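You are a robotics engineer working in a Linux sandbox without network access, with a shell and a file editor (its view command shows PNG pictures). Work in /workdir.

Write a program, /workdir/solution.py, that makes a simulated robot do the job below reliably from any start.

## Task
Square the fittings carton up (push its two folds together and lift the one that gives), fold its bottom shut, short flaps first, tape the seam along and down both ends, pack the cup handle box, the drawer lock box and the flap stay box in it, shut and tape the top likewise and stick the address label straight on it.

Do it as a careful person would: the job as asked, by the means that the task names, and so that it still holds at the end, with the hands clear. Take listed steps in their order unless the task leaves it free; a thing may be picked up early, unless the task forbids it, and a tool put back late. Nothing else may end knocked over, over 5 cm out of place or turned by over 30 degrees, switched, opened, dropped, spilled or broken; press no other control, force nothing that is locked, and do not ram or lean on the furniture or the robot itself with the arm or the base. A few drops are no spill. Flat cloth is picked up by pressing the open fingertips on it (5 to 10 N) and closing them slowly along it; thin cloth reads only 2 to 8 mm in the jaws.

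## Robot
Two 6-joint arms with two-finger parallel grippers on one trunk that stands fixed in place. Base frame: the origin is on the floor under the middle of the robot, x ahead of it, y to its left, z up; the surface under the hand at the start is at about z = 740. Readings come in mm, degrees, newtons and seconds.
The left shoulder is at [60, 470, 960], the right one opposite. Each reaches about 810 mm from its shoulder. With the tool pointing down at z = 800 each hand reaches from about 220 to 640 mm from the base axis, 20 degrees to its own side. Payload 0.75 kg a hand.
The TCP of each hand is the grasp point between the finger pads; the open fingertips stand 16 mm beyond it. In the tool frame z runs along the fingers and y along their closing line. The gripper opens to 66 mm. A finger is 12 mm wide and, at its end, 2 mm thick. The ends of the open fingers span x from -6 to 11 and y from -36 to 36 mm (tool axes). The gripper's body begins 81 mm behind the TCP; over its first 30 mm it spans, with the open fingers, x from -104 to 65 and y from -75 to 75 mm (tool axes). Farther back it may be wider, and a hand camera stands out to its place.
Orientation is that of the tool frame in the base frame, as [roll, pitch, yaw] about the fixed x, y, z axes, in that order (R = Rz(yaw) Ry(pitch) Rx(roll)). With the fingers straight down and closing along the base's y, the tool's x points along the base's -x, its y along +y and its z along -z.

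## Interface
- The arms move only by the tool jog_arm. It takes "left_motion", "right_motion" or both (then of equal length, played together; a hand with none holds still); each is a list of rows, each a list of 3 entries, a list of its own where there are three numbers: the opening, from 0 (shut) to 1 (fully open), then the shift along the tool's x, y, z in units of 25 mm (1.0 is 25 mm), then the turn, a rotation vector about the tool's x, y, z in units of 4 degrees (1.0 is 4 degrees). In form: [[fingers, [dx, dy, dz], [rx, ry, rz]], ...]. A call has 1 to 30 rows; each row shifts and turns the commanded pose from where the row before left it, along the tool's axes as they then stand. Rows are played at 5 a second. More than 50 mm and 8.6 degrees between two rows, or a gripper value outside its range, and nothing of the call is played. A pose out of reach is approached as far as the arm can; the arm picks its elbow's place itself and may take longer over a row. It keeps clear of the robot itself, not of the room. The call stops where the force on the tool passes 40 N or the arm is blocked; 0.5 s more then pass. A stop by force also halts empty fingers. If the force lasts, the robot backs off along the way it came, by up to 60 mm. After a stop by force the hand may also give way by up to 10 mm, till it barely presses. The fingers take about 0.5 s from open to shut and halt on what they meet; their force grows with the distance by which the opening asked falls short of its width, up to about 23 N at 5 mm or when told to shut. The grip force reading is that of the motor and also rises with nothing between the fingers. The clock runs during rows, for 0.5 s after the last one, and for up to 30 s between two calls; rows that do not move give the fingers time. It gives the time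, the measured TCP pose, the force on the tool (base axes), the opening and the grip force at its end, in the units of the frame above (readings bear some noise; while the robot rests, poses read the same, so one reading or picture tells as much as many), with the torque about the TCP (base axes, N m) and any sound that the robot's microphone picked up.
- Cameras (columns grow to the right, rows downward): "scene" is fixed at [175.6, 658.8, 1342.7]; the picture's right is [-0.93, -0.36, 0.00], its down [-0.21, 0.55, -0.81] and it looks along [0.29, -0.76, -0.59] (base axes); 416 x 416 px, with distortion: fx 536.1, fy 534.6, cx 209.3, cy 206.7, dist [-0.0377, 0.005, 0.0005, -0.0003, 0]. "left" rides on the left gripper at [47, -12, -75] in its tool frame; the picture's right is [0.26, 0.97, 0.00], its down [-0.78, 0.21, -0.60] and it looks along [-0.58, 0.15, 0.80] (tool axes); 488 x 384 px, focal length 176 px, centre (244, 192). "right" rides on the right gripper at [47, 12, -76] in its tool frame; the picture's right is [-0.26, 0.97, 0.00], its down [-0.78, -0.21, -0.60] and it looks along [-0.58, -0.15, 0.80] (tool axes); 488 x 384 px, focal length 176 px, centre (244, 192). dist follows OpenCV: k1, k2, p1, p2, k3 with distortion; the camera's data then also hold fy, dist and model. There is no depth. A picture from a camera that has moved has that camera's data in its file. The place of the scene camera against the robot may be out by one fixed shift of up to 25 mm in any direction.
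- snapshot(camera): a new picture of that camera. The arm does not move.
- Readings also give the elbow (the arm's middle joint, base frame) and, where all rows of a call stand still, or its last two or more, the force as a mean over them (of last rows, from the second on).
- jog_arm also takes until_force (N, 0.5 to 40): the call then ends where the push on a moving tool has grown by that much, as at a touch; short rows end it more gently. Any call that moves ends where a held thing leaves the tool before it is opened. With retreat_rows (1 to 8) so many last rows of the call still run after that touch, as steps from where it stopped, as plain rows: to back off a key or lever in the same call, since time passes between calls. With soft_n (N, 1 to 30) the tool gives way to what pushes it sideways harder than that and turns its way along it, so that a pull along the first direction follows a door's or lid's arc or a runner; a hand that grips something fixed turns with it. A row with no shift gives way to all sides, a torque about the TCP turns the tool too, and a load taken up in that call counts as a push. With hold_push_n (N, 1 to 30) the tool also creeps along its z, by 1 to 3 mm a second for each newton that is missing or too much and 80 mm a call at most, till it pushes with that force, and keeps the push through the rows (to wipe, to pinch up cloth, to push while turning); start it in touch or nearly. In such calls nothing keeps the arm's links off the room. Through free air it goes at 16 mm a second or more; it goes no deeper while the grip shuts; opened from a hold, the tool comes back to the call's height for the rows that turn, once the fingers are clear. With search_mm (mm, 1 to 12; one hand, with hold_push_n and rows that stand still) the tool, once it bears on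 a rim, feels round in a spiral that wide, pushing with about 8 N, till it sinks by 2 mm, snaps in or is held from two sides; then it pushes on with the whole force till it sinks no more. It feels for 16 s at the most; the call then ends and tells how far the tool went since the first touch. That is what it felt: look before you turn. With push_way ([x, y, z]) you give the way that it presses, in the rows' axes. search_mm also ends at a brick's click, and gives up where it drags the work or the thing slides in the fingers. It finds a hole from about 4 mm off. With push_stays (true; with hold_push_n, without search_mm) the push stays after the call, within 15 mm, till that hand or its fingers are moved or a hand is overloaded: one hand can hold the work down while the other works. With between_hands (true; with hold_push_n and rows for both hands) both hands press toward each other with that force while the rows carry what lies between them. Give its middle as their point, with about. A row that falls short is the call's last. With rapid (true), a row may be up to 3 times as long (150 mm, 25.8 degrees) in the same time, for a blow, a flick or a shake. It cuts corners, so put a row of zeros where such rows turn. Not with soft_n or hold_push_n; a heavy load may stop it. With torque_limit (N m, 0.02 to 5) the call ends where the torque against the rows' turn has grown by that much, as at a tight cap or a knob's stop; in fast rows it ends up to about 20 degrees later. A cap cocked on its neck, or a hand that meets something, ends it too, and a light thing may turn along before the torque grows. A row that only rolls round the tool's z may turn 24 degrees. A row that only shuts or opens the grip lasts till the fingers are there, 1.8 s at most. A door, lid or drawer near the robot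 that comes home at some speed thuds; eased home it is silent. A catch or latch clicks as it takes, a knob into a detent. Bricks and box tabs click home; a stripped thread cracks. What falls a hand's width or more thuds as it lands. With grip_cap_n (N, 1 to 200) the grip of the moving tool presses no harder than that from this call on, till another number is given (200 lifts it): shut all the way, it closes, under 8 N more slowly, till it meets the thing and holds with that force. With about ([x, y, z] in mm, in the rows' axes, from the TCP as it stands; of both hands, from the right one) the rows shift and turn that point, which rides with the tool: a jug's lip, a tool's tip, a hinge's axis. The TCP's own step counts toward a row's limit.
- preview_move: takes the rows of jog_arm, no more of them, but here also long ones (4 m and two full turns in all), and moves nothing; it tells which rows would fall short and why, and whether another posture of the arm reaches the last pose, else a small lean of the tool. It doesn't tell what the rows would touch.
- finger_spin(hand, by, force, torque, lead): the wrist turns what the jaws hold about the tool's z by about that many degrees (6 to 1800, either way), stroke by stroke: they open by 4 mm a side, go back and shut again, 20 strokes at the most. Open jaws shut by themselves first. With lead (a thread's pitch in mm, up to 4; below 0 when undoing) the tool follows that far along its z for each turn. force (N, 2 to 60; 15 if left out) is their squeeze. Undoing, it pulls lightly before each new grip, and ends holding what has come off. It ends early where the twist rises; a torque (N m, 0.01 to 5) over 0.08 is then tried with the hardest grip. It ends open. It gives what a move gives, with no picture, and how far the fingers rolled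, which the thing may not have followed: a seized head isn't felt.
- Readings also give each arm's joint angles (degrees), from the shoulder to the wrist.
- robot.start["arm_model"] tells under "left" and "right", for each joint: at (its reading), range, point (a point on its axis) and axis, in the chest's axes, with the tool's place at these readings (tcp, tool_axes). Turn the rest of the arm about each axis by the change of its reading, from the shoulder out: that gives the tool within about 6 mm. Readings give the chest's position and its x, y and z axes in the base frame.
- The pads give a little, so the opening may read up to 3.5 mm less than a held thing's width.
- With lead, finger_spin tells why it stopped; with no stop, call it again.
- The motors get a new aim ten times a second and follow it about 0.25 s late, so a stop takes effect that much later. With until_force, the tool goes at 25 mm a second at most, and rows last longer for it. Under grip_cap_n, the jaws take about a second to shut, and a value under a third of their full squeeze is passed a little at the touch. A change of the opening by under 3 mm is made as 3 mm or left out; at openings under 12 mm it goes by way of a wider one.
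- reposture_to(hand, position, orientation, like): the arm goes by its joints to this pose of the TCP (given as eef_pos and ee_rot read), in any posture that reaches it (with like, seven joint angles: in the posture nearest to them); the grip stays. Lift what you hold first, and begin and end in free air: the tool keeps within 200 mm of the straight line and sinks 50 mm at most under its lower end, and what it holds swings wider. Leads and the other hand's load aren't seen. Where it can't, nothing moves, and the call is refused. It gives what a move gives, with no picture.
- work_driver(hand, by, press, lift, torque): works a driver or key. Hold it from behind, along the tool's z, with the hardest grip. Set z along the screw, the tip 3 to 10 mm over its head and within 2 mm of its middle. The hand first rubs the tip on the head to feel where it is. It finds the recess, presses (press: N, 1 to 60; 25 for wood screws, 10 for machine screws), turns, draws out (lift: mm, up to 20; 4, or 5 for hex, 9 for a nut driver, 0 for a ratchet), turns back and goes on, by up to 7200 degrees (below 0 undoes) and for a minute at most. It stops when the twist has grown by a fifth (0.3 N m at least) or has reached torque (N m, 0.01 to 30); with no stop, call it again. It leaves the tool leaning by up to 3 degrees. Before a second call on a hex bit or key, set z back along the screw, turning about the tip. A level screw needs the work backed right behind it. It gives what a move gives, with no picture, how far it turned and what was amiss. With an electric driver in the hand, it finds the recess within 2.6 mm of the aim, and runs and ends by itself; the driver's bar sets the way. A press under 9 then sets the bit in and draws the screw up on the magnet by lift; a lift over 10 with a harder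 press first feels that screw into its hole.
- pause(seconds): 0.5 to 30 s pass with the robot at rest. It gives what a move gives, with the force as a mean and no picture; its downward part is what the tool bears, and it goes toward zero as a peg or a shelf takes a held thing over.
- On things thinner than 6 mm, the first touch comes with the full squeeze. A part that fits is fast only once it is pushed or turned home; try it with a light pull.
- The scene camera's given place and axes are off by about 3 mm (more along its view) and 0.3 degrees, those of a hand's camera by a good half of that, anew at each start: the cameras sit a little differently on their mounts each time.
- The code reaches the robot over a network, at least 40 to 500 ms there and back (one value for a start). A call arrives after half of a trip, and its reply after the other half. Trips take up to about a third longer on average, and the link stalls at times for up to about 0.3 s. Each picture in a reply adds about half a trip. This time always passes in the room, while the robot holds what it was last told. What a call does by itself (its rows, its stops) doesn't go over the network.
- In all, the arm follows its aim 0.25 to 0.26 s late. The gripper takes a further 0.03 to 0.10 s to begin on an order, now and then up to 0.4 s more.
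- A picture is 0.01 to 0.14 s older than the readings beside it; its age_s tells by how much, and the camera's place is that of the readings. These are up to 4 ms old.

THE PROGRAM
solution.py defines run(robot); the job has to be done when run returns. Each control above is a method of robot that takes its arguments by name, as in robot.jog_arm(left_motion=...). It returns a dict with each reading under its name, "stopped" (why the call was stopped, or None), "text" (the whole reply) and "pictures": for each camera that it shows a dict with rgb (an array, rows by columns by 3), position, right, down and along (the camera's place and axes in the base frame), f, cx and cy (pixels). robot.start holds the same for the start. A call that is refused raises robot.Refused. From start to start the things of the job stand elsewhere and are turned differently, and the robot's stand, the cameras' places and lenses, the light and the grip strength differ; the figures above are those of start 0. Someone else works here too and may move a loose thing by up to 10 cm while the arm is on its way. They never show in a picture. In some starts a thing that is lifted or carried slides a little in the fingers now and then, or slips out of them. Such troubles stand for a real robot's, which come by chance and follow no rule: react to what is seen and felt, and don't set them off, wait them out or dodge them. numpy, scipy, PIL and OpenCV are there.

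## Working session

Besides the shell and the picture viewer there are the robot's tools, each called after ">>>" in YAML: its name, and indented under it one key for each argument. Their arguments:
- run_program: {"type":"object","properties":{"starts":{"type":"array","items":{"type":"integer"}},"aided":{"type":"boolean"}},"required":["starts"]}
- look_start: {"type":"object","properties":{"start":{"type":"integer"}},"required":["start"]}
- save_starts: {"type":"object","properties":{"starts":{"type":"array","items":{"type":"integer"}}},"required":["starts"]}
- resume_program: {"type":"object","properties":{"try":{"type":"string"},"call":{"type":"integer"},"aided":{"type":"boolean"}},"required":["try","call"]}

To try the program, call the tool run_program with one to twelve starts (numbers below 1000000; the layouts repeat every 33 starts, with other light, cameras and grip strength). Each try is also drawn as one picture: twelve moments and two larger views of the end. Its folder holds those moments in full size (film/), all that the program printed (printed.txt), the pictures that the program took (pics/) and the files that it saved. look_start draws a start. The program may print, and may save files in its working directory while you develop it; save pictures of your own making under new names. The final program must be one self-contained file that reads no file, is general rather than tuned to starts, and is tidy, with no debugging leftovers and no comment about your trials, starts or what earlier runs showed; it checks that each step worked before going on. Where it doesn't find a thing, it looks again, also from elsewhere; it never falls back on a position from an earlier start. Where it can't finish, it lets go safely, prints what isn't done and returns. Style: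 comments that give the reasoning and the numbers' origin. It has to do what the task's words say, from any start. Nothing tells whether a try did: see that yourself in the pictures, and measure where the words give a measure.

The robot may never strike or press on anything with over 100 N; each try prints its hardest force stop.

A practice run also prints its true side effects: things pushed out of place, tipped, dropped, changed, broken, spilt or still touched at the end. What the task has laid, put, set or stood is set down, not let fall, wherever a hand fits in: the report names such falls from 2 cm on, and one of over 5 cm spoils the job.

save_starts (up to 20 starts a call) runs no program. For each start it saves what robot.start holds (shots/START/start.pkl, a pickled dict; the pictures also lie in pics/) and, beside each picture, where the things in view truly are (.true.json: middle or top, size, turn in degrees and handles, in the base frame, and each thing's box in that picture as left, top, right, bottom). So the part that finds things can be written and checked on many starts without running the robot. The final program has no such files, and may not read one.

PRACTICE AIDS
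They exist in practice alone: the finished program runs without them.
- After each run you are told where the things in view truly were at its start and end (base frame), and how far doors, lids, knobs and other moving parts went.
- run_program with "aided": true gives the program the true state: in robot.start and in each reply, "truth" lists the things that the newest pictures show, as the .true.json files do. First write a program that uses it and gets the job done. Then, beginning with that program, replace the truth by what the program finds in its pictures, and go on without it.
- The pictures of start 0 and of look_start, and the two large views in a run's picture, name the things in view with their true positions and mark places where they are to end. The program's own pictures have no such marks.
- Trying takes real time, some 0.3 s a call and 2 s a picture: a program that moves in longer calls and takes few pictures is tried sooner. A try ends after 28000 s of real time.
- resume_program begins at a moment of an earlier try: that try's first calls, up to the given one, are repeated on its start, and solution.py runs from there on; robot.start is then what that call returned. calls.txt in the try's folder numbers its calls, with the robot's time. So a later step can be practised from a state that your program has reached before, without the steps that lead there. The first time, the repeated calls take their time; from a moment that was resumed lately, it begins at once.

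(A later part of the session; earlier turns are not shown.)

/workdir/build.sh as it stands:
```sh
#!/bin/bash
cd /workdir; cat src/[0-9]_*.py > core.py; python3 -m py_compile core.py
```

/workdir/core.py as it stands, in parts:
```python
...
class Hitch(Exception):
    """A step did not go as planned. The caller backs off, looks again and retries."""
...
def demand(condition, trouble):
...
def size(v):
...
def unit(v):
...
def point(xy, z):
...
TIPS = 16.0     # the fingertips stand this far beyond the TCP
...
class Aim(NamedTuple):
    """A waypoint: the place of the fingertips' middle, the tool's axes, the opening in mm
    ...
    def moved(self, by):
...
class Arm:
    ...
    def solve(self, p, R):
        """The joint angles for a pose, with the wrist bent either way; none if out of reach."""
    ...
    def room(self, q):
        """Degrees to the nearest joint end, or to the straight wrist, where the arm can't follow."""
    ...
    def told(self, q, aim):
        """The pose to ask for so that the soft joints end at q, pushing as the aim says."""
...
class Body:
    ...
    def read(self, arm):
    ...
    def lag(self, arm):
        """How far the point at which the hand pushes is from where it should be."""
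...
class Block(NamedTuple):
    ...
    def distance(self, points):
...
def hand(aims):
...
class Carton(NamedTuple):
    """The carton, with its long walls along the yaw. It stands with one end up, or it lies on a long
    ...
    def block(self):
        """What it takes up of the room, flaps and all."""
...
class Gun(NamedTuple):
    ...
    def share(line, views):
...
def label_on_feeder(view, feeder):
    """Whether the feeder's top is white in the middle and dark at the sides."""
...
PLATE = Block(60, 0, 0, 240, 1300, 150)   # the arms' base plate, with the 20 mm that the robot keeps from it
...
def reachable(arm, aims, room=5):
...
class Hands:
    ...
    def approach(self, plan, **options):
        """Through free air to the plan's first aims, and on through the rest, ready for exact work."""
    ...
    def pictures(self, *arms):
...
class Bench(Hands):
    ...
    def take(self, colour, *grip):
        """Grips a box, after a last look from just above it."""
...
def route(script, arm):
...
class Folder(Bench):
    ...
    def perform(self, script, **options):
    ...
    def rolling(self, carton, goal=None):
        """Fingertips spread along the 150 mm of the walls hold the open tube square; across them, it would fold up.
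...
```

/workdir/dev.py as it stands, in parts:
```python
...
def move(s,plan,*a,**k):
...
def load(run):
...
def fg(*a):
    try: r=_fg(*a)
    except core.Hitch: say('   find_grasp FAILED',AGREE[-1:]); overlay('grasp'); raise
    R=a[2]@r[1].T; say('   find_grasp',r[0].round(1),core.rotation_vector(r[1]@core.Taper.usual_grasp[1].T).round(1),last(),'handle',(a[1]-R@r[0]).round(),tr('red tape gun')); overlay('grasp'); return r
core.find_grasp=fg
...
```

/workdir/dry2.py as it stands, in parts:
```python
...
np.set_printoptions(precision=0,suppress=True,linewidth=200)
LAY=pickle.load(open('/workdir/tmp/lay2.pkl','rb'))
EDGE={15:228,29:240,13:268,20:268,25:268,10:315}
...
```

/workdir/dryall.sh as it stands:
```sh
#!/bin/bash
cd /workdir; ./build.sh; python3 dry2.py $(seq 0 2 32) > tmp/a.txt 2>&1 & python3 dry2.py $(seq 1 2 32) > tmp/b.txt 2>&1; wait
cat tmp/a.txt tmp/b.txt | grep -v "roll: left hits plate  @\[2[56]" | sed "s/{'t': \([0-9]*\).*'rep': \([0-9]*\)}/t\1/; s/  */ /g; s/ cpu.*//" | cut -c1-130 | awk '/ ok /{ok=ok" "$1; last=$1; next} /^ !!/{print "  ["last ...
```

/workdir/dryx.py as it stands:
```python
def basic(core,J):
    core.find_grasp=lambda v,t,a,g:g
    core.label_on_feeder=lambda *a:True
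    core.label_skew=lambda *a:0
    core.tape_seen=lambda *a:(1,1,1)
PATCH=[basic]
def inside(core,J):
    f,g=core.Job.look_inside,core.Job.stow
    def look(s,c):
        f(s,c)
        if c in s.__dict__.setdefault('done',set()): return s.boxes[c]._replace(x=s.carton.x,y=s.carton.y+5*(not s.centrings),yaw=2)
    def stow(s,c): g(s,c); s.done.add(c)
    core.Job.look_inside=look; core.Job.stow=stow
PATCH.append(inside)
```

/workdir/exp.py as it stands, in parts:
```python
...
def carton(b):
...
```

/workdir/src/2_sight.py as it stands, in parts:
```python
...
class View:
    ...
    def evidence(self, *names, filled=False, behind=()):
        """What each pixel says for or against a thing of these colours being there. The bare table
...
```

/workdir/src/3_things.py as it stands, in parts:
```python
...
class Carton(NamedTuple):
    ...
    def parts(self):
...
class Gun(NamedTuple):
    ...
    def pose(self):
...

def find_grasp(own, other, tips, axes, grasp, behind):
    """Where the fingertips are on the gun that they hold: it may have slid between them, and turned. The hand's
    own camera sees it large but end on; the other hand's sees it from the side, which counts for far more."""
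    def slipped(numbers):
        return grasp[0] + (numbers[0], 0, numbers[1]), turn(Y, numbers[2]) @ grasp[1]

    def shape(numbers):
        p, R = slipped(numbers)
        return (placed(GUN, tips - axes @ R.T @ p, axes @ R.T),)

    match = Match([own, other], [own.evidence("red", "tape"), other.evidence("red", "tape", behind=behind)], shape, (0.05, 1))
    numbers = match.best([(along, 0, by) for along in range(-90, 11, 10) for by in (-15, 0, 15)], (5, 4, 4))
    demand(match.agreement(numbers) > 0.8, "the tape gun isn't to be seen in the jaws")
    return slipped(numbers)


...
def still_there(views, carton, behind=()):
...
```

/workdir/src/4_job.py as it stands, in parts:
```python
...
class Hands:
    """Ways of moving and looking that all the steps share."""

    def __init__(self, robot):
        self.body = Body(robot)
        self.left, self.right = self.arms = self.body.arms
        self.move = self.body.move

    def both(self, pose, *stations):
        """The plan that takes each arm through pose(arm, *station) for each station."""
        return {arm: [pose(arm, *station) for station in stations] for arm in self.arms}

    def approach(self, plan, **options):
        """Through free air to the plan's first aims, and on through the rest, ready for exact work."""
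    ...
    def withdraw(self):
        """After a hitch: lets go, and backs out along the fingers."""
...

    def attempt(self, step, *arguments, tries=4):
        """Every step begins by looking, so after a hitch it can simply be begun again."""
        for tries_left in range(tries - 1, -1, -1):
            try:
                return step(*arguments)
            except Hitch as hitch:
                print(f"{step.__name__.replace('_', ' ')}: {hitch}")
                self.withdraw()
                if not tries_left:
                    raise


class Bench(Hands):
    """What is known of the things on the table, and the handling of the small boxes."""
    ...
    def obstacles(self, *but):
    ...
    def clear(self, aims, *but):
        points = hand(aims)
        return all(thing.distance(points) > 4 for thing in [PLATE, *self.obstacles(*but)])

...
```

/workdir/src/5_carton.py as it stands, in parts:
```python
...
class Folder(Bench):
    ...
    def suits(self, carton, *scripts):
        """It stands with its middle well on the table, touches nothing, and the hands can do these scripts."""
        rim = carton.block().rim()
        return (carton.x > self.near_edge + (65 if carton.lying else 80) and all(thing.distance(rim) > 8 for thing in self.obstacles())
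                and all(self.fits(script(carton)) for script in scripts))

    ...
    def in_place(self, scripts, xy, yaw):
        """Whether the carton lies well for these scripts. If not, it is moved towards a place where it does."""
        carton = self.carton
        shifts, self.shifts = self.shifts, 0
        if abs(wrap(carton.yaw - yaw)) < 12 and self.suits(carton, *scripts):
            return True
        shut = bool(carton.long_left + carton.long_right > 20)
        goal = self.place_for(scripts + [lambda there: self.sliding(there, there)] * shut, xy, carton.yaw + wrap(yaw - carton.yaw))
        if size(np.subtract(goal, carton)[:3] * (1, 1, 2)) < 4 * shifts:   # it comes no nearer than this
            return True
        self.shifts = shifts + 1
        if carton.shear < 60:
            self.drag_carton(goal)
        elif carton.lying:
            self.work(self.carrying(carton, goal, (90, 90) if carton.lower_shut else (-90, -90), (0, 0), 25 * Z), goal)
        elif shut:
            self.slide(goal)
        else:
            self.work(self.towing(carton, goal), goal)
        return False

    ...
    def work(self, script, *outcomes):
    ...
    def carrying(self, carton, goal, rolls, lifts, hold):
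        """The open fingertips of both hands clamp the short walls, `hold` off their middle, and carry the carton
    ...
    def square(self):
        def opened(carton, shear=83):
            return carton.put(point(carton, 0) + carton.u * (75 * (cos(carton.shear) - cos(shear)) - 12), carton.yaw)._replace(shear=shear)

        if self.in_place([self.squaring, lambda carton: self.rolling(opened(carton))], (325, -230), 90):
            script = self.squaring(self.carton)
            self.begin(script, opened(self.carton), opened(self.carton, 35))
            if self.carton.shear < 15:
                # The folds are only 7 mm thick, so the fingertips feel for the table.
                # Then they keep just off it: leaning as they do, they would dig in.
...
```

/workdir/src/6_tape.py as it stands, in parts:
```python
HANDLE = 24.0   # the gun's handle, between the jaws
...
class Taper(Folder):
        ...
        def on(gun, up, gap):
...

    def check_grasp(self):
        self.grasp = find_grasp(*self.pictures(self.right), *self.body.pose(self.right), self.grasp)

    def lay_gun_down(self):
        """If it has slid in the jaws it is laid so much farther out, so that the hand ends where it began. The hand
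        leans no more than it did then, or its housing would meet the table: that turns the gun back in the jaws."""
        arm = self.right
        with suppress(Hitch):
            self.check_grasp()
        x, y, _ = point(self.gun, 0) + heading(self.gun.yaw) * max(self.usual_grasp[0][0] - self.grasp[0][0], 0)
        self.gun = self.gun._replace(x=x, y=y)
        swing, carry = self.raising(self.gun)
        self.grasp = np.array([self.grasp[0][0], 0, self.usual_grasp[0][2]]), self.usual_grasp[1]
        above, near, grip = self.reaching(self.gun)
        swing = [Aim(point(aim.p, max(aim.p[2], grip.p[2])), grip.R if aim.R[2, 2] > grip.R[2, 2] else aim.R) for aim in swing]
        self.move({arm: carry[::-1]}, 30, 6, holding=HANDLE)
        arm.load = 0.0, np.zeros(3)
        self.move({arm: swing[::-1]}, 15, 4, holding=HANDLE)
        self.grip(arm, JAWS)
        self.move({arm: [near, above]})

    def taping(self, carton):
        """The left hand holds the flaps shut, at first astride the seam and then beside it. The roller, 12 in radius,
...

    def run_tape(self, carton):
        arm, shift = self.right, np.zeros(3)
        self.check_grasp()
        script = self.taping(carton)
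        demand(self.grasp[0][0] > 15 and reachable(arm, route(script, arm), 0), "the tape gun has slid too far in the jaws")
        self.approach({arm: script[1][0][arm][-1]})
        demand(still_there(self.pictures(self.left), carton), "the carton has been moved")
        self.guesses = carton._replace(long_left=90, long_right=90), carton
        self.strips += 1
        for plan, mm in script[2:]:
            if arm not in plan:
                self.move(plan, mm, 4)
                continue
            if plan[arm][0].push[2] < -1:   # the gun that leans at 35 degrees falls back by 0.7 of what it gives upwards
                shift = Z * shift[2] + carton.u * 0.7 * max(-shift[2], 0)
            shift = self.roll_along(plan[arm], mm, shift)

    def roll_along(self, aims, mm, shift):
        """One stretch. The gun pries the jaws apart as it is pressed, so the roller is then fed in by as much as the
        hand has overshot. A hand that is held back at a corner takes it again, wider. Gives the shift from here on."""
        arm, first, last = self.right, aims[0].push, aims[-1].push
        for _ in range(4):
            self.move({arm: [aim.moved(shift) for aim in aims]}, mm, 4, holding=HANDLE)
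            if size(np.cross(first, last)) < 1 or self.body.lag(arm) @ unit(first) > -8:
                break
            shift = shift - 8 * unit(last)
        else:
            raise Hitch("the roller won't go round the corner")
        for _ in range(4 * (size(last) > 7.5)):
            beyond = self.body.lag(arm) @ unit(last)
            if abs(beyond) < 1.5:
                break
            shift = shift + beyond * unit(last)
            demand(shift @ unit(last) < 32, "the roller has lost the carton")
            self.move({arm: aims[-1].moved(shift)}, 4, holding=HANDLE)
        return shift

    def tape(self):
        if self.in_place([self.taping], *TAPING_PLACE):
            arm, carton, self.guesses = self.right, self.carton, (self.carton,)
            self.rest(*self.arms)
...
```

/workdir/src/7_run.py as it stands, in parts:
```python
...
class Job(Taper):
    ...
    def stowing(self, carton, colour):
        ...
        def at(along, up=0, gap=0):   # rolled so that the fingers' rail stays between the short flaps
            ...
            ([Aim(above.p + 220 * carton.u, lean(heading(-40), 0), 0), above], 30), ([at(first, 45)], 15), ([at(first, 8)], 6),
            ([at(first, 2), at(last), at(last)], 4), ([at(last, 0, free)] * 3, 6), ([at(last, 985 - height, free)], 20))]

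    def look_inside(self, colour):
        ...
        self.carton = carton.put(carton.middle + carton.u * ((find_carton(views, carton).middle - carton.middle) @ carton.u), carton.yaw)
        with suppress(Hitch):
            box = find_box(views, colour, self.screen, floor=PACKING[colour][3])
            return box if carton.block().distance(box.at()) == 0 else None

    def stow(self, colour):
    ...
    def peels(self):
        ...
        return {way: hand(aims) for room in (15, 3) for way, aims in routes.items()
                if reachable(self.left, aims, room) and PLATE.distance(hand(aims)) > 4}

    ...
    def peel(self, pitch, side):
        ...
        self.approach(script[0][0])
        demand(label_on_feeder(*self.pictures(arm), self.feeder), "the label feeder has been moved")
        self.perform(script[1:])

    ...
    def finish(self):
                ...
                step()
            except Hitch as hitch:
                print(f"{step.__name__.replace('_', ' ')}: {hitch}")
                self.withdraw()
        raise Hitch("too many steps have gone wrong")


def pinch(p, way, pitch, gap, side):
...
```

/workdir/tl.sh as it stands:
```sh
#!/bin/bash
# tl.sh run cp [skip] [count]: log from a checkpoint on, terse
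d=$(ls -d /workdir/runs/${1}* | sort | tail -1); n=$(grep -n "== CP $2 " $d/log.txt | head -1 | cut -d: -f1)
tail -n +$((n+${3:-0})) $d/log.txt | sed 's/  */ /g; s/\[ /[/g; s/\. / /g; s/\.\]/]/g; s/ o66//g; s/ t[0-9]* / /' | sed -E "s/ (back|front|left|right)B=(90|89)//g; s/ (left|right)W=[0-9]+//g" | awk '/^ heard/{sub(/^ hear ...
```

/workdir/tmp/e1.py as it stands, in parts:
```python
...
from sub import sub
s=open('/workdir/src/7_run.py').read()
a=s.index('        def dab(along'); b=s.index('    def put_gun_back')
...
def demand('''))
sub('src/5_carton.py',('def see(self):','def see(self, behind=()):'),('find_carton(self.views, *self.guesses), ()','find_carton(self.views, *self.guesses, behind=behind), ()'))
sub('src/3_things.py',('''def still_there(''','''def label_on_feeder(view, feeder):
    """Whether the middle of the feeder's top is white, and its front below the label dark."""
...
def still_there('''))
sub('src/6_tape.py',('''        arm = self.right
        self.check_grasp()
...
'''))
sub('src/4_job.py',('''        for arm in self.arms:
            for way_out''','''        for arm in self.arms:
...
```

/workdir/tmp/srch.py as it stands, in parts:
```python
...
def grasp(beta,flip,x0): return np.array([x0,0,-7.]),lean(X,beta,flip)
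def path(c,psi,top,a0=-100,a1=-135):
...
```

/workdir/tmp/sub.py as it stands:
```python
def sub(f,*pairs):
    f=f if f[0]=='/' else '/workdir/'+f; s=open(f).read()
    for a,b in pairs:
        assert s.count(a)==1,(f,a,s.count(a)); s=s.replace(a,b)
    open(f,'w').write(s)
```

```bash
cd /workdir; python3 - <<'E'
import sys; sys.path.insert(0,'/workdir/tmp')
from sub import sub
sub('src/3_things.py',
('def find_grasp(own, other, tips, axes, grasp, behind):','def find_grasp(views, tips, axes, grasp, behind):'),
('''[own, other], [own.evidence("red", "tape"), other.evidence("red", "tape", behind=behind)], shape, (0.05, 1))''',
 '''views, [view.evidence("red", "tape", behind=hiding) for view, hiding in zip(views, ((), behind))], shape, (0.05, 1))'''))
sub('src/6_tape.py',
('''    def check_grasp(self):
        self.grasp = find_grasp(*self.pictures(self.right), *self.body.pose(self.right), self.grasp)
''','''    def check_grasp(self, views):
        self.grasp = find_grasp(views, *self.body.pose(self.right), self.grasp, self.carton.parts())
'''),
('''            self.check_grasp()
        x, y, _''','''            self.check_grasp(self.pictures(arm))
        x, y, _'''))
s=open('src/6_tape.py').read()
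a=s.index('    def run_tape'); b=s.index('    def tape(self)')
s=s[:a]+'''    def run_tape(self, carton):
        """The roller has to keep within 15 mm of the seam, or the tape doesn't take."""
        arm, shift, views = self.right, np.zeros(3), self.pictures(self.right, self.left)
        demand(still_there(views[1:], carton), "the carton has been moved")
        self.check_grasp(views)
        script = self.taping(carton)
        demand(self.grasp[0][0] > 15 and reachable(arm, route(script, arm), 0), "the tape gun has slid too far in the jaws")
        self.approach({arm: script[1][0][arm][-1]})
        self.guesses, self.body.heard = (carton._replace(long_left=90, long_right=90), carton), ""
        self.perform(script[2:3])
        for plan, mm in script[3:5]:
            shift = self.roll_along(plan[arm], mm, shift)
        demand("rip" in self.body.heard, "the tape doesn't come off the roll")
        self.strips += 1
        for plan, mm in script[5:]:
            if arm not in plan:
                self.move(plan, mm, 4)
                continue
            if plan[arm][0].push[2] < -1:   # the gun that leans at 35 degrees falls back by 0.7 of what it gives upwards
                shift = shift + carton.u * (0.7 * max(-shift[2], 0) - shift @ carton.u)
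            shift = self.roll_along(plan[arm], mm, shift)

    def roll_along(self, aims, mm, shift):
        """One stretch. The gun pries the jaws apart as it is pressed, so the roller is then fed in by as much as the
        hand has overshot. A hand that is held back at a corner takes it again, wider. Gives the shift from here on."""
        arm, n, first, last = self.right, self.carton.n, aims[0].push, aims[-1].push
        for _ in range(4):
            self.move({arm: [aim.moved(shift) for aim in aims]}, mm, 4, holding=HANDLE)
            if size(np.cross(first, last)) < 1 or self.body.lag(arm) @ unit(first) > -8:
                break
            shift = shift - 8 * unit(last)
        else:
            raise Hitch("the roller won't go round the corner")
        shift = shift + n * (0.7 * -self.body.lag(arm) @ n - 0.7 * shift @ n)
        for _ in range(4 * (size(last) > 7.5)):
            beyond = self.body.lag(arm) @ unit(last)
            if abs(beyond) < 1.5:
                break
            shift = shift + beyond * unit(last)
            demand(shift @ unit(last) < 32, "the roller has lost the carton")
            self.move({arm: aims[-1].moved(shift)}, 4, holding=HANDLE)
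        return shift

'''+s[b:]
open('src/6_tape.py','w').write(s)
sub('src/6_tape.py',("""        shift = shift + n * (0.7 * -self.body.lag(arm) @ n - 0.7 * shift @ n)
""","""        shift = shift - 0.7 * n * (self.body.lag(arm) @ n + shift @ n)   # back towards the seam
"""))
sub('dev.py',("R=a[2]@r[1].T;","R=a[2]@r[1].T; a=a"))
E
git -C /workdir status >/dev/null 2>&1 || echo nogit; sed -i 's/R=a\[2\]@r\[1\].T; a=a/R=a[2]@r[1].T;/' dev.py; grep -n "find_grasp" dry2.py dryx.py | cut -c1-200; ./tl.sh 082_start140 67 0 16; ./tl.sh 082_start140 328 0 36 | grep -v "^#.*o66"
```

```text
nogit
dryx.py:2:    core.find_grasp=lambda v,t,a,g:g
== CP 67 t116
#68 l [462 -66 914] e[0 2 -3] F[-3 4 0] o65 | r [498 -303 914] e[0 -4 1] F[-3 0 1]
 find_carton [478.8 -184.7 99.2 1.3 0 0 0 1 0 ] agree 0.99 in[420 -116 818] -81 backW=178
== STEP square
#71 l [447 14 868] e[-1 0 0] F[3 -3 -1] o65 | r [511 -382 868] e[-1 -4 2] F[-3 1 0]
#72 l [447 14 772] e[-2 0 -1] F[-1 2 2] o65 | r [511 -382 772] e[-2 -3 -1] F[-2 0 1]
 still_there 1.0 agree 0.95 [-0.1 -3.3 -0.3]
#75 l [447 14 756] e[1 -1 3] F[-2 1 2] o65 | r [511 -382 756] e[1 1 1] F[-2 1 2]
#76 l [447 14 755] e[1 -1 3] F[-2 2 0] o65 | r [511 -382 755] e[1 1 1] F[-3 1 1]
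#77 l [447 14 753] e[2 -1 4] F[-3 2 2] o65 | r [511 -382 754] e[1 1 1] F[-2 0 1]
#78 l [447 14 752] e[2 -2 4] F[-2 2 2] o65 | r [511 -382 752] e[1 1 2] F[-3 0 1]
#79 l [447 14 750] e[3 -2 4] F[-2 3 2] o65 | r [511 -382 750] e[1 1 1] F[-3 0 1]
#80 l [447 14 749] e[2 -2 4] F[-2 1 2] o65 | r [511 -382 749] e[1 2 1] F[-2 0 1]
#81 l [447 14 747] e[2 -2 5] F[0 1 2] o65 | r [511 -382 748] e[1 2 2] F[-3 0 2]
#82 l [447 14 746] e[2 -2 3] F[-2 3 3] o65 | r [511 -382 746] e[2 2 2] F[-3 0 1]
#83 l [447 14 744] e[2 -2 4] F[-2 1 2] o65 | r [511 -382 744] e[2 2 2] F[-2 0 2]
== CP 328 t589
#329 l [313 100 1023] e[-1 1 -3] F[-2 1 -2] | r [313 -140 1023] e[0 -2 -1] F[2 2 0]
 find_carton [312.6 -20.6 89.8 90 0 0 0 0 1 ] agree 0.98 in[312 -18 748] -90 backT=-1 backW=91
== STEP pack
#332 r [310 -450 1000] e[-1 -1 1] F[-2 0 -1]
#333 l [319 -21 944] e[0 0 -4] F[-3 6 -2]
 find_carton [313.5 -23.4 90.1 90 0 0 0 0 1 ] agree 0.99 in[312 -18 748] -90 backT=-1 backW=91
 find_box [349 327.9 87.7 90 45 35 ] agree 0.76 red true [347.0, 338.0, 757.0] 90.0 0
#335 l [319 -21 980] e[-1 0 -3] F[-3 6 -1]
#336 l [310 330 1000] e[-5 -1 -4] F[3 -2 0]
#337 l [339 341 931] e[-3 -2 -4] F[1 0 1]
 find_box [350.6 335 89.5 90 45 35 ] agree 0.96 red true [347.0, 338.0, 757.0] 90.0 0
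#339 l [351 323 870] e[-3 -3 -3] F[-2 1 0]
#340 l [351 323 820] e[-2 -4 -2] F[1 -1 1]
 find_box [350.3 335.4 89.7 90 45 35 ] agree 0.96 red true [347.0, 338.0, 757.0] 90.0 0
#342 l [350 323 782] e[-1 0 1] F[1 0 2]
#343 l [350 323 782] e[-1 0 1] F[0 0 1]
#344 l [350 323 750] e[-1 0 -1] F[1 -1 2]
#345 l [350 323 750] e[-1 0 -1] F[0 0 2] o44
#346 l [345 3 985] e[2 2 -3] F[-2 5 -2] o44
 still_there 1.0 agree 0.97 [-2.5 -0.4 1.9]
#348 l [345 3 825] e[2 0 -1] F[0 -1 0] o44
#349 l [345 3 825] e[0 2 -5] F[1 -2 -1] o44
#350 l [345 3 825] e[-1 2 -6] F[2 -4 -2] o44
#351 l [345 3 825] e[-1 2 -4] F[2 -5 -2] o44
#352 l [345 3 788] e[1 -2 15] F[1 -1 0] o44
#353 l [345 3 788] e[-1 3 -3] F[-2 4 0] o44
#354 l [345 3 788] e[0 1 -1] F[-1 3 -1] o44
#355 l [345 3 788] e[0 1 -1] F[0 0 -2] o44
#356 l [345 3 780] e[1 -2 5] F[-1 1 0] o44
#357 l [345 3 780] e[1 -2 4] F[0 1 1] o53
#358 l [345 3 985] e[0 0 7] F[1 -1 -2] o53
== CP 358 t642
#359 l [313 96 1023] e[-1 2 4] F[0 1 -2] | r [312 -143 1023] e[1 -4 -1] F[-3 -2 -1]
 find_carton [312.5 -20.5 90.1 90 0 0 0 0 1 ] agree 0.95 in[312 -18 748] -90 backT=-1 backW=91
== STEP pack
```

```bash
cd /workdir; sed -i 's/lambda v,t,a,g:g/lambda v,t,a,g,b:g/' dryx.py; ./tl.sh 082_start140 67 16 12; ./tl.sh 082_start140 364 9 12; ./tl.sh 082_start140 540 0 16; ls runs/082_start140/my | awk -F_ '$1>=540 && $1<=560' | tr '\n' ' '
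```

```text
#84 l [447 14 743] e[2 -2 4] F[-1 2 3] o65 | r [511 -382 743] e[3 2 3] F[-6 0 4]
#85 l [447 14 741] e[3 -2 5] F[-3 5 4] o65 | r [511 -382 742] e[3 2 4] F[-4 0 5]
#86 l [447 14 740] e[4 -2 6] F[-4 5 7] o65 | r [511 -382 742] e[3 2 4] F[-4 0 5]
#87 l [447 14 756] e[2 -2 2] F[3 -2 -2] o65 | r [511 -382 755] e[4 3 2] F[3 0 -2]
#88 l [447 14 749] e[1 -1 3] F[-2 2 1] o65 | r [511 -382 748] e[3 3 3] F[-1 0 1]
#89 l [450 -10 748] e[0 1 1] F[-5 8 7] | r [507 -358 747] e[1 -13 -1] F[5 -6 0]
 STOP stopped in row 27 (right hand): the arm was blocked (hand on something outside); the commanded pose is now the
#90 l [458 -3 749] e[0 0 0] F[0 0 -1] o65 | r [519 -336 895] e[0 0 0] F[-1 -2 1]
== HITCH Hitch('stopped in row 27 (right hand): the arm was blocked (hand on something outside); the commanded pose is n
#91 l [458 -3 749] e[-1 0 -1] F[1 0 0] o65
#92 l [451 33 797] e[-3 0 1] F[3 -3 -2] o65
#93 l [451 33 1010] e[-3 1 -2] F[0 1 -2] o65
#371 l [310 330 1000] e[0 0 2] F[2 -2 1]
#372 l [252 282 931] e[2 -1 3] F[2 -2 1]
 find_box [261.2 273.4 89.7 85 52 40 ] agree 0.96 blue true [258.0, 276.0, 760.0] 90.0 0
#374 l [261 261 875] e[4 -4 5] F[-2 2 0]
#375 l [261 261 825] e[5 -5 5] F[0 -1 2]
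 find_box [261.4 273.4 90.2 85 52 40 ] agree 0.96 blue true [258.0, 276.0, 760.0] 90.0 0
#377 l [261 261 787] e[-2 1 0] F[1 -1 2]
#378 l [261 261 787] e[-2 1 0] F[0 0 2]
#379 l [261 261 755] e[-1 0 1] F[1 0 0]
#380 l [261 261 755] e[0 1 1] F[1 -1 1] o0
== HITCH Hitch("the drawer lock box isn't in the jaws")
#381 l [261 262 756] e[-4 4 -3] F[1 -1 1] o25
== CP 540 t980
#542 l [270 -45 948] e[1 1 1] F[0 4 0]
 find_carton [356.5 -129.9 141 90 88 90 90 0 1 ] agree 0.98 in[354 -128 748] -40 backT=90 backW=91 frontT=90 leftT=91 ri
 tape_seen [1 1 1] agree 0.98 true [407.0, -650.0, 769.0] 15.0 0
== STEP label
#545 l [270 -45 1010] e[0 2 1] F[1 1 -2]
#546 r [440 -214 1010] e[0 0 -8] F[0 0 -2] o65
#547 l [310 330 1000] e[-2 -1 -2] F[2 -2 0] | r [310 -450 1000] e[-2 0 -4] F[2 1 0] o65
#548 l [519 182 965] e[-3 0 1] F[-3 2 -1]
 find_feeder [578.3 179.9 -1.2 118 120 75 ] agree 0.67 true [575.0, 183.0, 777.0] -91.0 0
 label_on_feeder 1.0 agree 0.67 true [549.0, 184.0, 815.0] -91.0 0
#550 l [435 183 885] e[0 -1 4] F[1 0 1] o26
#551 l [470 182 825] e[1 0 1] F[-1 1 2] o26
 label_on_feeder 0.0 agree 0.67 true [549.0, 184.0, 815.0] -91.0 0
== HITCH Hitch('the label feeder has been moved')
#553 l [472 182 826] e[1 1 2] F[0 1 1] o51
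543_left.png 544_right.png 549_left.png 552_left.png 
```

```bash
cd /workdir/tmp; python3 - <<'E'
import pickle,numpy as np
D=pickle.load(open('lay2.pkl','rb'))
for k in sorted(D):
    e,T=D[k]; T=T if isinstance(T,dict) else {t['name']:t for t in T}
    l=T.get('leaflet'); c=T.get('fittings carton')
    print(k,np.round(e[:2]) if hasattr(e,'__len__') else e, l and (l['centre'],l['size'],l['yaw'],l.get('tilt')), c and c['centre'][:2]) if k in(0,1,2,3,4,5,6,7,8,9,10,11,12,13,14,15,16,17,18,19,20,21,22,23,24,25,26,27,28,29,30,31,32) else 0
E
cd ..; python3 mont.py tmp/a.png 1 3 runs/082_start140/my/552_left.png runs/082_start140/my/549_left.png runs/082_start140/film/0[12]*.png
```

```text
0 [217. 370.] None [453.0, -187.0]
1 [221. 388.] ([726.0, -93.0, 873.0], [420.0, 193.0, 265.0], -89.0, 0) [460.0, -133.0]
2 [179. 416.] ([621.0, -274.0, 873.0], [420.0, 193.0, 265.0], -93.0, 0) [302.0, -195.0]
3 [207. 376.] ([753.0, -315.0, 873.0], [420.0, 193.0, 265.0], -92.0, 0) [366.0, -233.0]
4 [242. 398.] None [434.0, -210.0]
5 [186. 379.] ([689.0, -204.0, 873.0], [420.0, 193.0, 265.0], -91.0, 0) [405.0, -193.0]
6 [222. 526.] None [346.0, -68.0]
7 [174. 360.] None [380.0, -205.0]
8 [221. 476.] None [465.0, -109.0]
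9 [218. 348.] None [ 507.82475615 -272.03182904]
10 [322. 383.] None [459.19129068 -52.25325296]
11 [188. 470.] ([704.0, -101.0, 873.0], [420.0, 193.0, 265.0], -98.0, 0) [279.0, -34.0]
12 [218. 423.] None [ 445.49893669 -175.38020134]
13 [267. 479.] None [480.0, -105.0]
14 [222. 371.] ([777.0, -344.0, 873.0], [420.0, 193.0, 265.0], -98.0, 0) [ 542.72223019 -191.92580371]
15 [231. 276.] None [568.0, -291.0]
16 [214. 374.] None [338.0, -170.0]
17 [202. 371.] None [469.0, -212.0]
18 [218. 312.] None [387.0, -243.0]
19 [245. 152.] ([727.0, -219.0, 873.0], [420.0, 193.0, 265.0], -86.0, 0) [ 424.37271383 -209.7982687 ]
20 [266. 422.] None [503.0, -171.0]
21 [204. 321.] None [461.0, -251.0]
22 [222. 421.] None [368.0, -184.0]
23 [203. 321.] None [341.0, -246.0]
24 [179. 438.] ([635.0, -175.0, 873.0], [420.0, 193.0, 265.0], -88.0, 0) [ 242.48874688 -167.95498751]
25 [269. 524.] None [487.0, -102.0]
26 [207. 418.] ([709.0, -117.0, 873.0], [420.0, 193.0, 265.0], -83.0, 0) [442.0, -171.0]
27 [180. 392.] ([739.0, -230.0, 873.0], [420.0, 193.0, 265.0], -90.0, 0) [380.0, -155.0]
28 [209. 373.] None [340.0, -164.0]
29 [292. 385.] None [ 496.31533851 -205.7689117 ]
30 [178. 421.] None [380.0, -155.0]
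31 [206. 291.] None [400.0, -307.0]
32 [218. 472.] None [408.0, -115.0]
```

View /workdir/tmp/a.png

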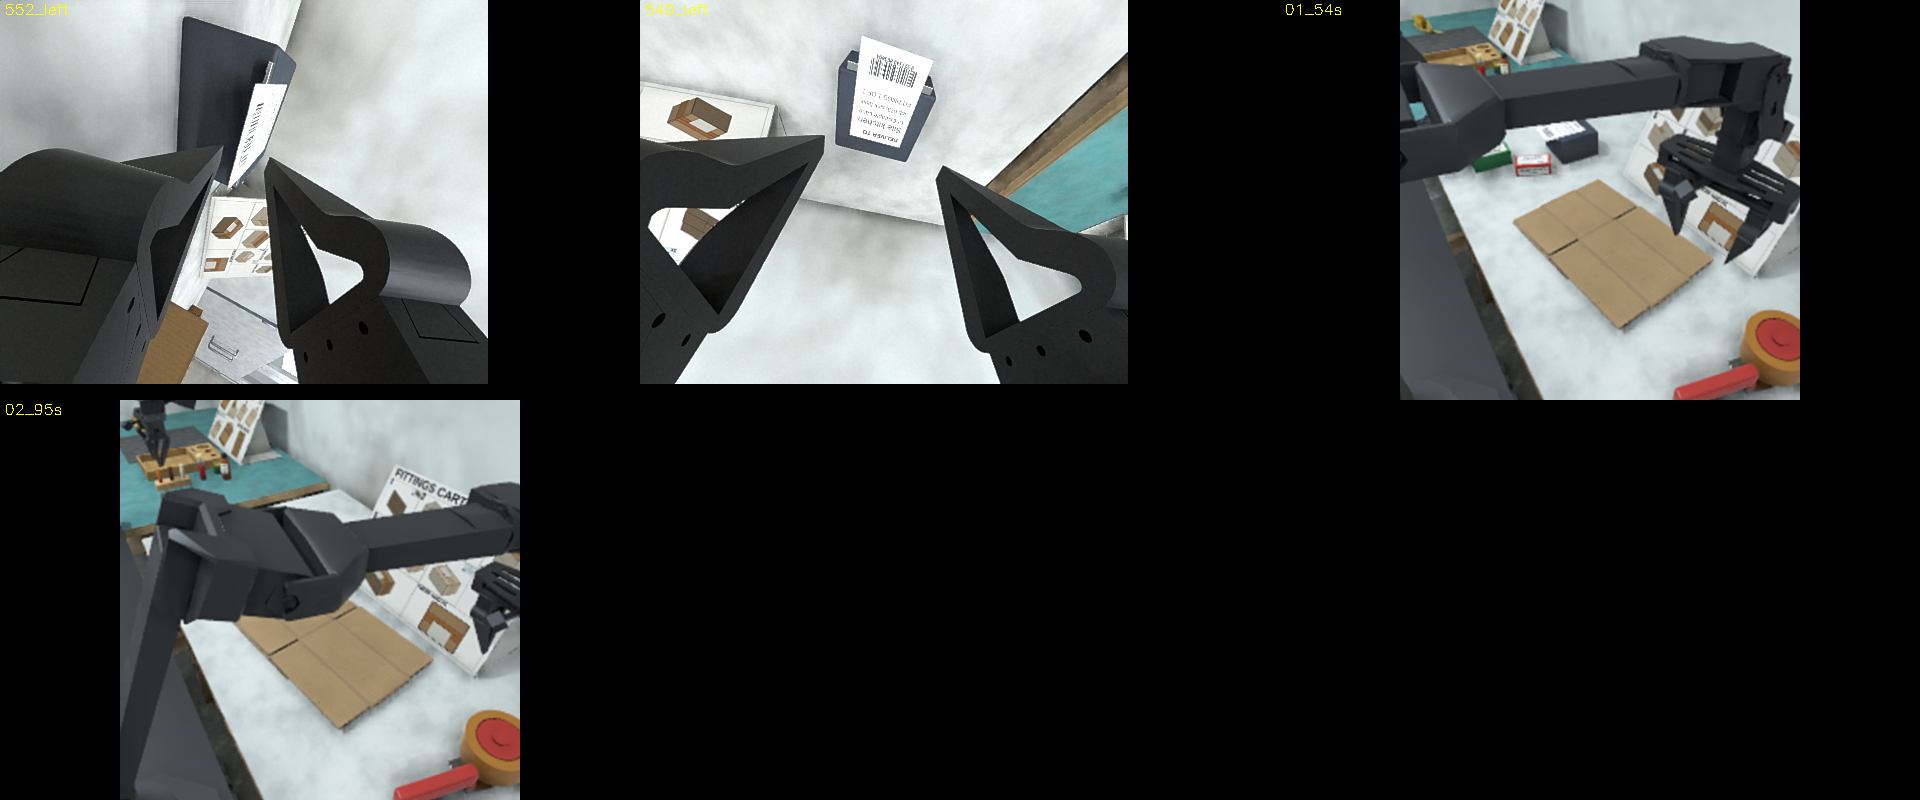

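```bash
cd /workdir/tmp; ../build.sh; python3 - <<'E'
from off import *
job=pickle.load(open('/workdir/runs/082_start137/cp/179.pkl','rb')); b=job.body
print([a.offset.round(1) for a in b.arms])
c=Carton(305.1,-223.6,86.1,82.8,0,0,0,1,0)
s=job.rolling(c)
for arm in job.arms:
  for aim in route(s,arm)[:4]:
    for q in arm.solve(aim.p,aim.R):
        if arm.room(q)<0: continue
        p,R=arm.told(q,aim); t=Aim(p+R[:,2]*TIPS,R,aim.gap)
        print(arm.name,q[4].round(),aim.p.round(),t.p.round(),round(PLATE.distance(hand([aim]))),round(PLATE.distance(hand([t]))),hand([t])[:,0].min().round())
for n,name,k,r in dev.load('082_start137'):
    if 181<n<186 and 'right_eef_pos' in r: print(n,name,r['right_eef_pos'],r['right_ee_rot'],r['right_joint angles'])
E
```

```text
[array([ 0.8,  0. ,  0.1, -0.1, -1. , -5.4]), array([-1.7,  0. , -0.1,  1.9,  4. , -2.7])]
left 63.0 [315. -74. 922.] [318. -71. 938.] 41 51 220.0
left -63.0 [315. -74. 922.] [322. -71. 931.] 41 51 222.0
left 66.0 [314. -89. 842.] [319. -87. 859.] 38 41 221.0
left -66.0 [314. -89. 842.] [322. -88. 852.] 38 42 222.0
left 64.0 [ 313. -108.  842.] [ 318. -106.  860.] 37 40 220.0
left -64.0 [ 313. -108.  842.] [ 321. -107.  853.] 37 41 221.0
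left 63.0 [ 313. -112.  842.] [ 293. -125.  868.] 37 20 200.0
left -63.0 [ 313. -112.  842.] [ 296. -125.  861.] 37 22 202.0
right 96.0 [ 295. -373.  922.] [ 291. -368.  906.] 10 9 181.0
right -96.0 [ 295. -373.  922.] [ 282. -368.  939.] 10 22 179.0
right 90.0 [ 296. -358.  842.] [ 288. -354.  828.] 2 2 182.0
right -90.0 [ 296. -358.  842.] [ 288. -353.  861.] 2 2 182.0
right 90.0 [ 297. -339.  842.] [ 289. -335.  828.] 3 3 183.0
right -90.0 [ 297. -339.  842.] [ 289. -334.  861.] 3 3 183.0
right 90.0 [ 297. -335.  842.] [ 282. -322.  828.] 3 0 180.0
right -90.0 [ 297. -335.  842.] [ 282. -322.  861.] 3 0 180.0
183 reposture_to [312.2, -313.4, 1005.8] [-177.3, 37.8, -91.5] [8.2, -18.9, 0.0, 128.3, 40.5, 66.2, -94.9]
184 reposture_to [286.3, -382.0, 905.1] [-94.4, 3.1, -1.4] [-26.6, 23.6, 0.0, 142.2, 64.3, 91.8, 105.9]
185 jog_arm [284.6, -370.6, 844.4] [-94.0, 3.2, -0.7] [-24.1, 38.4, 0.0, 139.5, 66.2, 86.9, 95.1]
```

```bash
cd /workdir; grep -n "PLATE" src/*.py dry*.py | cut -c1-140; python3 - <<'E'
import sys; sys.path.insert(0,'/workdir/tmp')
from sub import sub
sub('src/4_job.py',
('''    """Ways of moving and looking that all the steps share."""

''','''    """Ways of moving and looking that all the steps share."""

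    plate = PLATE

'''),
('''    def attempt(self, step, *arguments, tries=4):
        """Every step begins by looking, so after a hitch it can simply be begun again."""
        for tries_left in range(tries - 1, -1, -1):
            try:
                return step(*arguments)
            except Hitch as hitch:
                print(f"{step.__name__.replace('_', ' ')}: {hitch}")
                self.withdraw()
                if not tries_left:
                    raise
''','''    def attempt(self, step, *arguments, tries=4):
        """Every step begins by looking, so after a hitch it can simply be begun again. The robot keeps off its
        plate by its readings, which are out by a centimetre: where it objects, the plate is given more room."""
        for tries_left in range(tries - 1, -1, -1):
            try:
                return step(*arguments)
            except Hitch as hitch:
                print(f"{step.__name__.replace('_', ' ')}: {hitch}")
                self.plate = self.plate._replace(x=self.plate.x + 8) if "robot's body" in str(hitch) else PLATE
                self.withdraw()
                if not tries_left:
                    raise
'''),
('for thing in [PLATE, *self.obstacles(*but)])','for thing in [self.plate, *self.obstacles(*but)])'))
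sub('src/7_run.py',
('''            try:
                step()
            except Hitch as hitch:
                print(f"{step.__name__.replace('_', ' ')}: {hitch}")
                self.withdraw()
''','''            with suppress(Hitch):
                self.attempt(step, tries=1)
                self.plate = PLATE
'''),
('and PLATE.distance(hand(aims)) > 4}','and self.plate.distance(hand(aims)) > 4}'),
('''        demand(label_on_feeder(*self.pictures(arm), self.feeder), "the label feeder has been moved")
''',''),
('''([at(first, 2), at(last), at(last)], 4), ([at(last, 0, free)] * 3, 6), ([at(last, 985 - height, free)], 20))]''',
 '''([at(first, 2), at(last), at(last, -6), at(last, -6)], 4), ([at(last, -6, free)] * 3, 6), ([at(last, 985 - height, free)], 20))]'''))
sub('src/5_carton.py',
('''        """It stands with its middle well on the table, touches nothing, and the hands can do these scripts."""
        rim = carton.block().rim()
        return (carton.x > self.near_edge + (65 if carton.lying else 80) and all(''','''        """It stands with its middle well on the table but short of the leaflet at the back, touches nothing,
        and the hands can do these scripts."""
        rim = carton.block().rim()
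        return (self.near_edge + (65 if carton.lying else 80) < carton.x < max(self.near_edge + 140, 410)
                and all('''),
('''            self.work(self.carrying(carton, goal, (90, 90) if carton.lower_shut else (-90, -90), (0, 0), 25 * Z), goal)
''','''            scripts = [self.carrying(carton, goal, (90, 90) if carton.lower_shut else (-90, -90), (0, 0), 25 * Z + off * carton.n)
                       for off in (0, 18, -18, 34)]
            self.work(next(filter(self.fits, scripts), scripts[-1]), goal)
'''),
('''            return carton.put(point(carton, 0) + carton.u * (75 * (cos(carton.shear) - cos(shear)) - 12), carton.yaw)._replace(shear=shear)

        if self.in_place([self.squaring, lambda carton: self.rolling(opened(carton))], (325, -230), 90):
''','''            return carton.put(point(carton, 0) + carton.u * (75 * (cos(carton.shear) - cos(shear)) - 12), carton.yaw)._replace(shear=shear)

        def rolling(carton):   # even if it has wandered 12 mm towards the robot
            return self.rolling(opened(carton._replace(x=carton.x - 12)))

        if self.in_place([self.squaring, rolling], (335, -230), 90):
'''))
E
timeout 575 ./dryall.sh | grep -v "right hits gun"
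```

```text
src/4_job.py:13:PLATE = Block(60, 0, 0, 240, 1300, 150)   # the arms' base plate, with the 20 mm that the robot keeps from it
src/4_job.py:151:        return all(thing.distance(points) > 4 for thing in [PLATE, *self.obstacles(*but)])
src/7_run.py:126:                if reachable(self.left, aims, room) and PLATE.distance(hand(aims)) > 4}
dry2.py:37:        for name,b in [('plate',PLATE),('feeder',J.feeder),('label',J.obstacles()[1])]+[('gun',g) for g in J.gun.blocks() if not(
tape: the tape doesn't come off the roll
0 FAILED t340
tape: the tape doesn't come off the roll
2 FAILED t323
tape: the tape doesn't come off the roll
4 FAILED t334
tape: the tape doesn't come off the roll
6 FAILED t281
tape: the tape doesn't come off the roll
8 FAILED t312
tape: the tape doesn't come off the roll
10 FAILED t306
tape: the tape doesn't come off the roll
12 FAILED t322
tape: the tape doesn't come off the roll
14 FAILED t342
tape: the tape doesn't come off the roll
16 FAILED t360
tape: the tape doesn't come off the roll
18 FAILED t376
tape: the tape doesn't come off the roll
20 FAILED t331
tape: the tape doesn't come off the roll
22 FAILED t273
tape: the tape doesn't come off the roll
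24 FAILED t307
  [24] !! square: left hits plate free @[ 244. -137. 858.]
tape: the tape doesn't come off the roll
26 FAILED t385
tape: the tape doesn't come off the roll
28 FAILED t325
tape: the tape doesn't come off the roll
30 FAILED t290
tape: the tape doesn't come off the roll
32 FAILED t294
tape: the tape doesn't come off the roll
1 FAILED t334
tape: the tape doesn't come off the roll
3 FAILED t354
tape: the tape doesn't come off the roll
5 FAILED t387
tape: the tape doesn't come off the roll
7 FAILED t356
tape: the tape doesn't come off the roll
9 FAILED t374
tape: the tape doesn't come off the roll
11 FAILED t336
tape: the tape doesn't come off the roll
13 FAILED t309
tape: the tape doesn't come off the roll
15 FAILED t396
tape: the tape doesn't come off the roll
17 FAILED t325
park: the flap stay box is still in the way
19 FAILED t178
tape: the tape doesn't come off the roll
21 FAILED t370
tape: the tape doesn't come off the roll
23 FAILED t379
tape: the tape doesn't come off the roll
25 FAILED t310
tape: the tape doesn't come off the roll
27 FAILED t281
tape: the tape doesn't come off the roll
29 FAILED t324
tape: the tape doesn't come off the roll
31 FAILED t346
ok:
```

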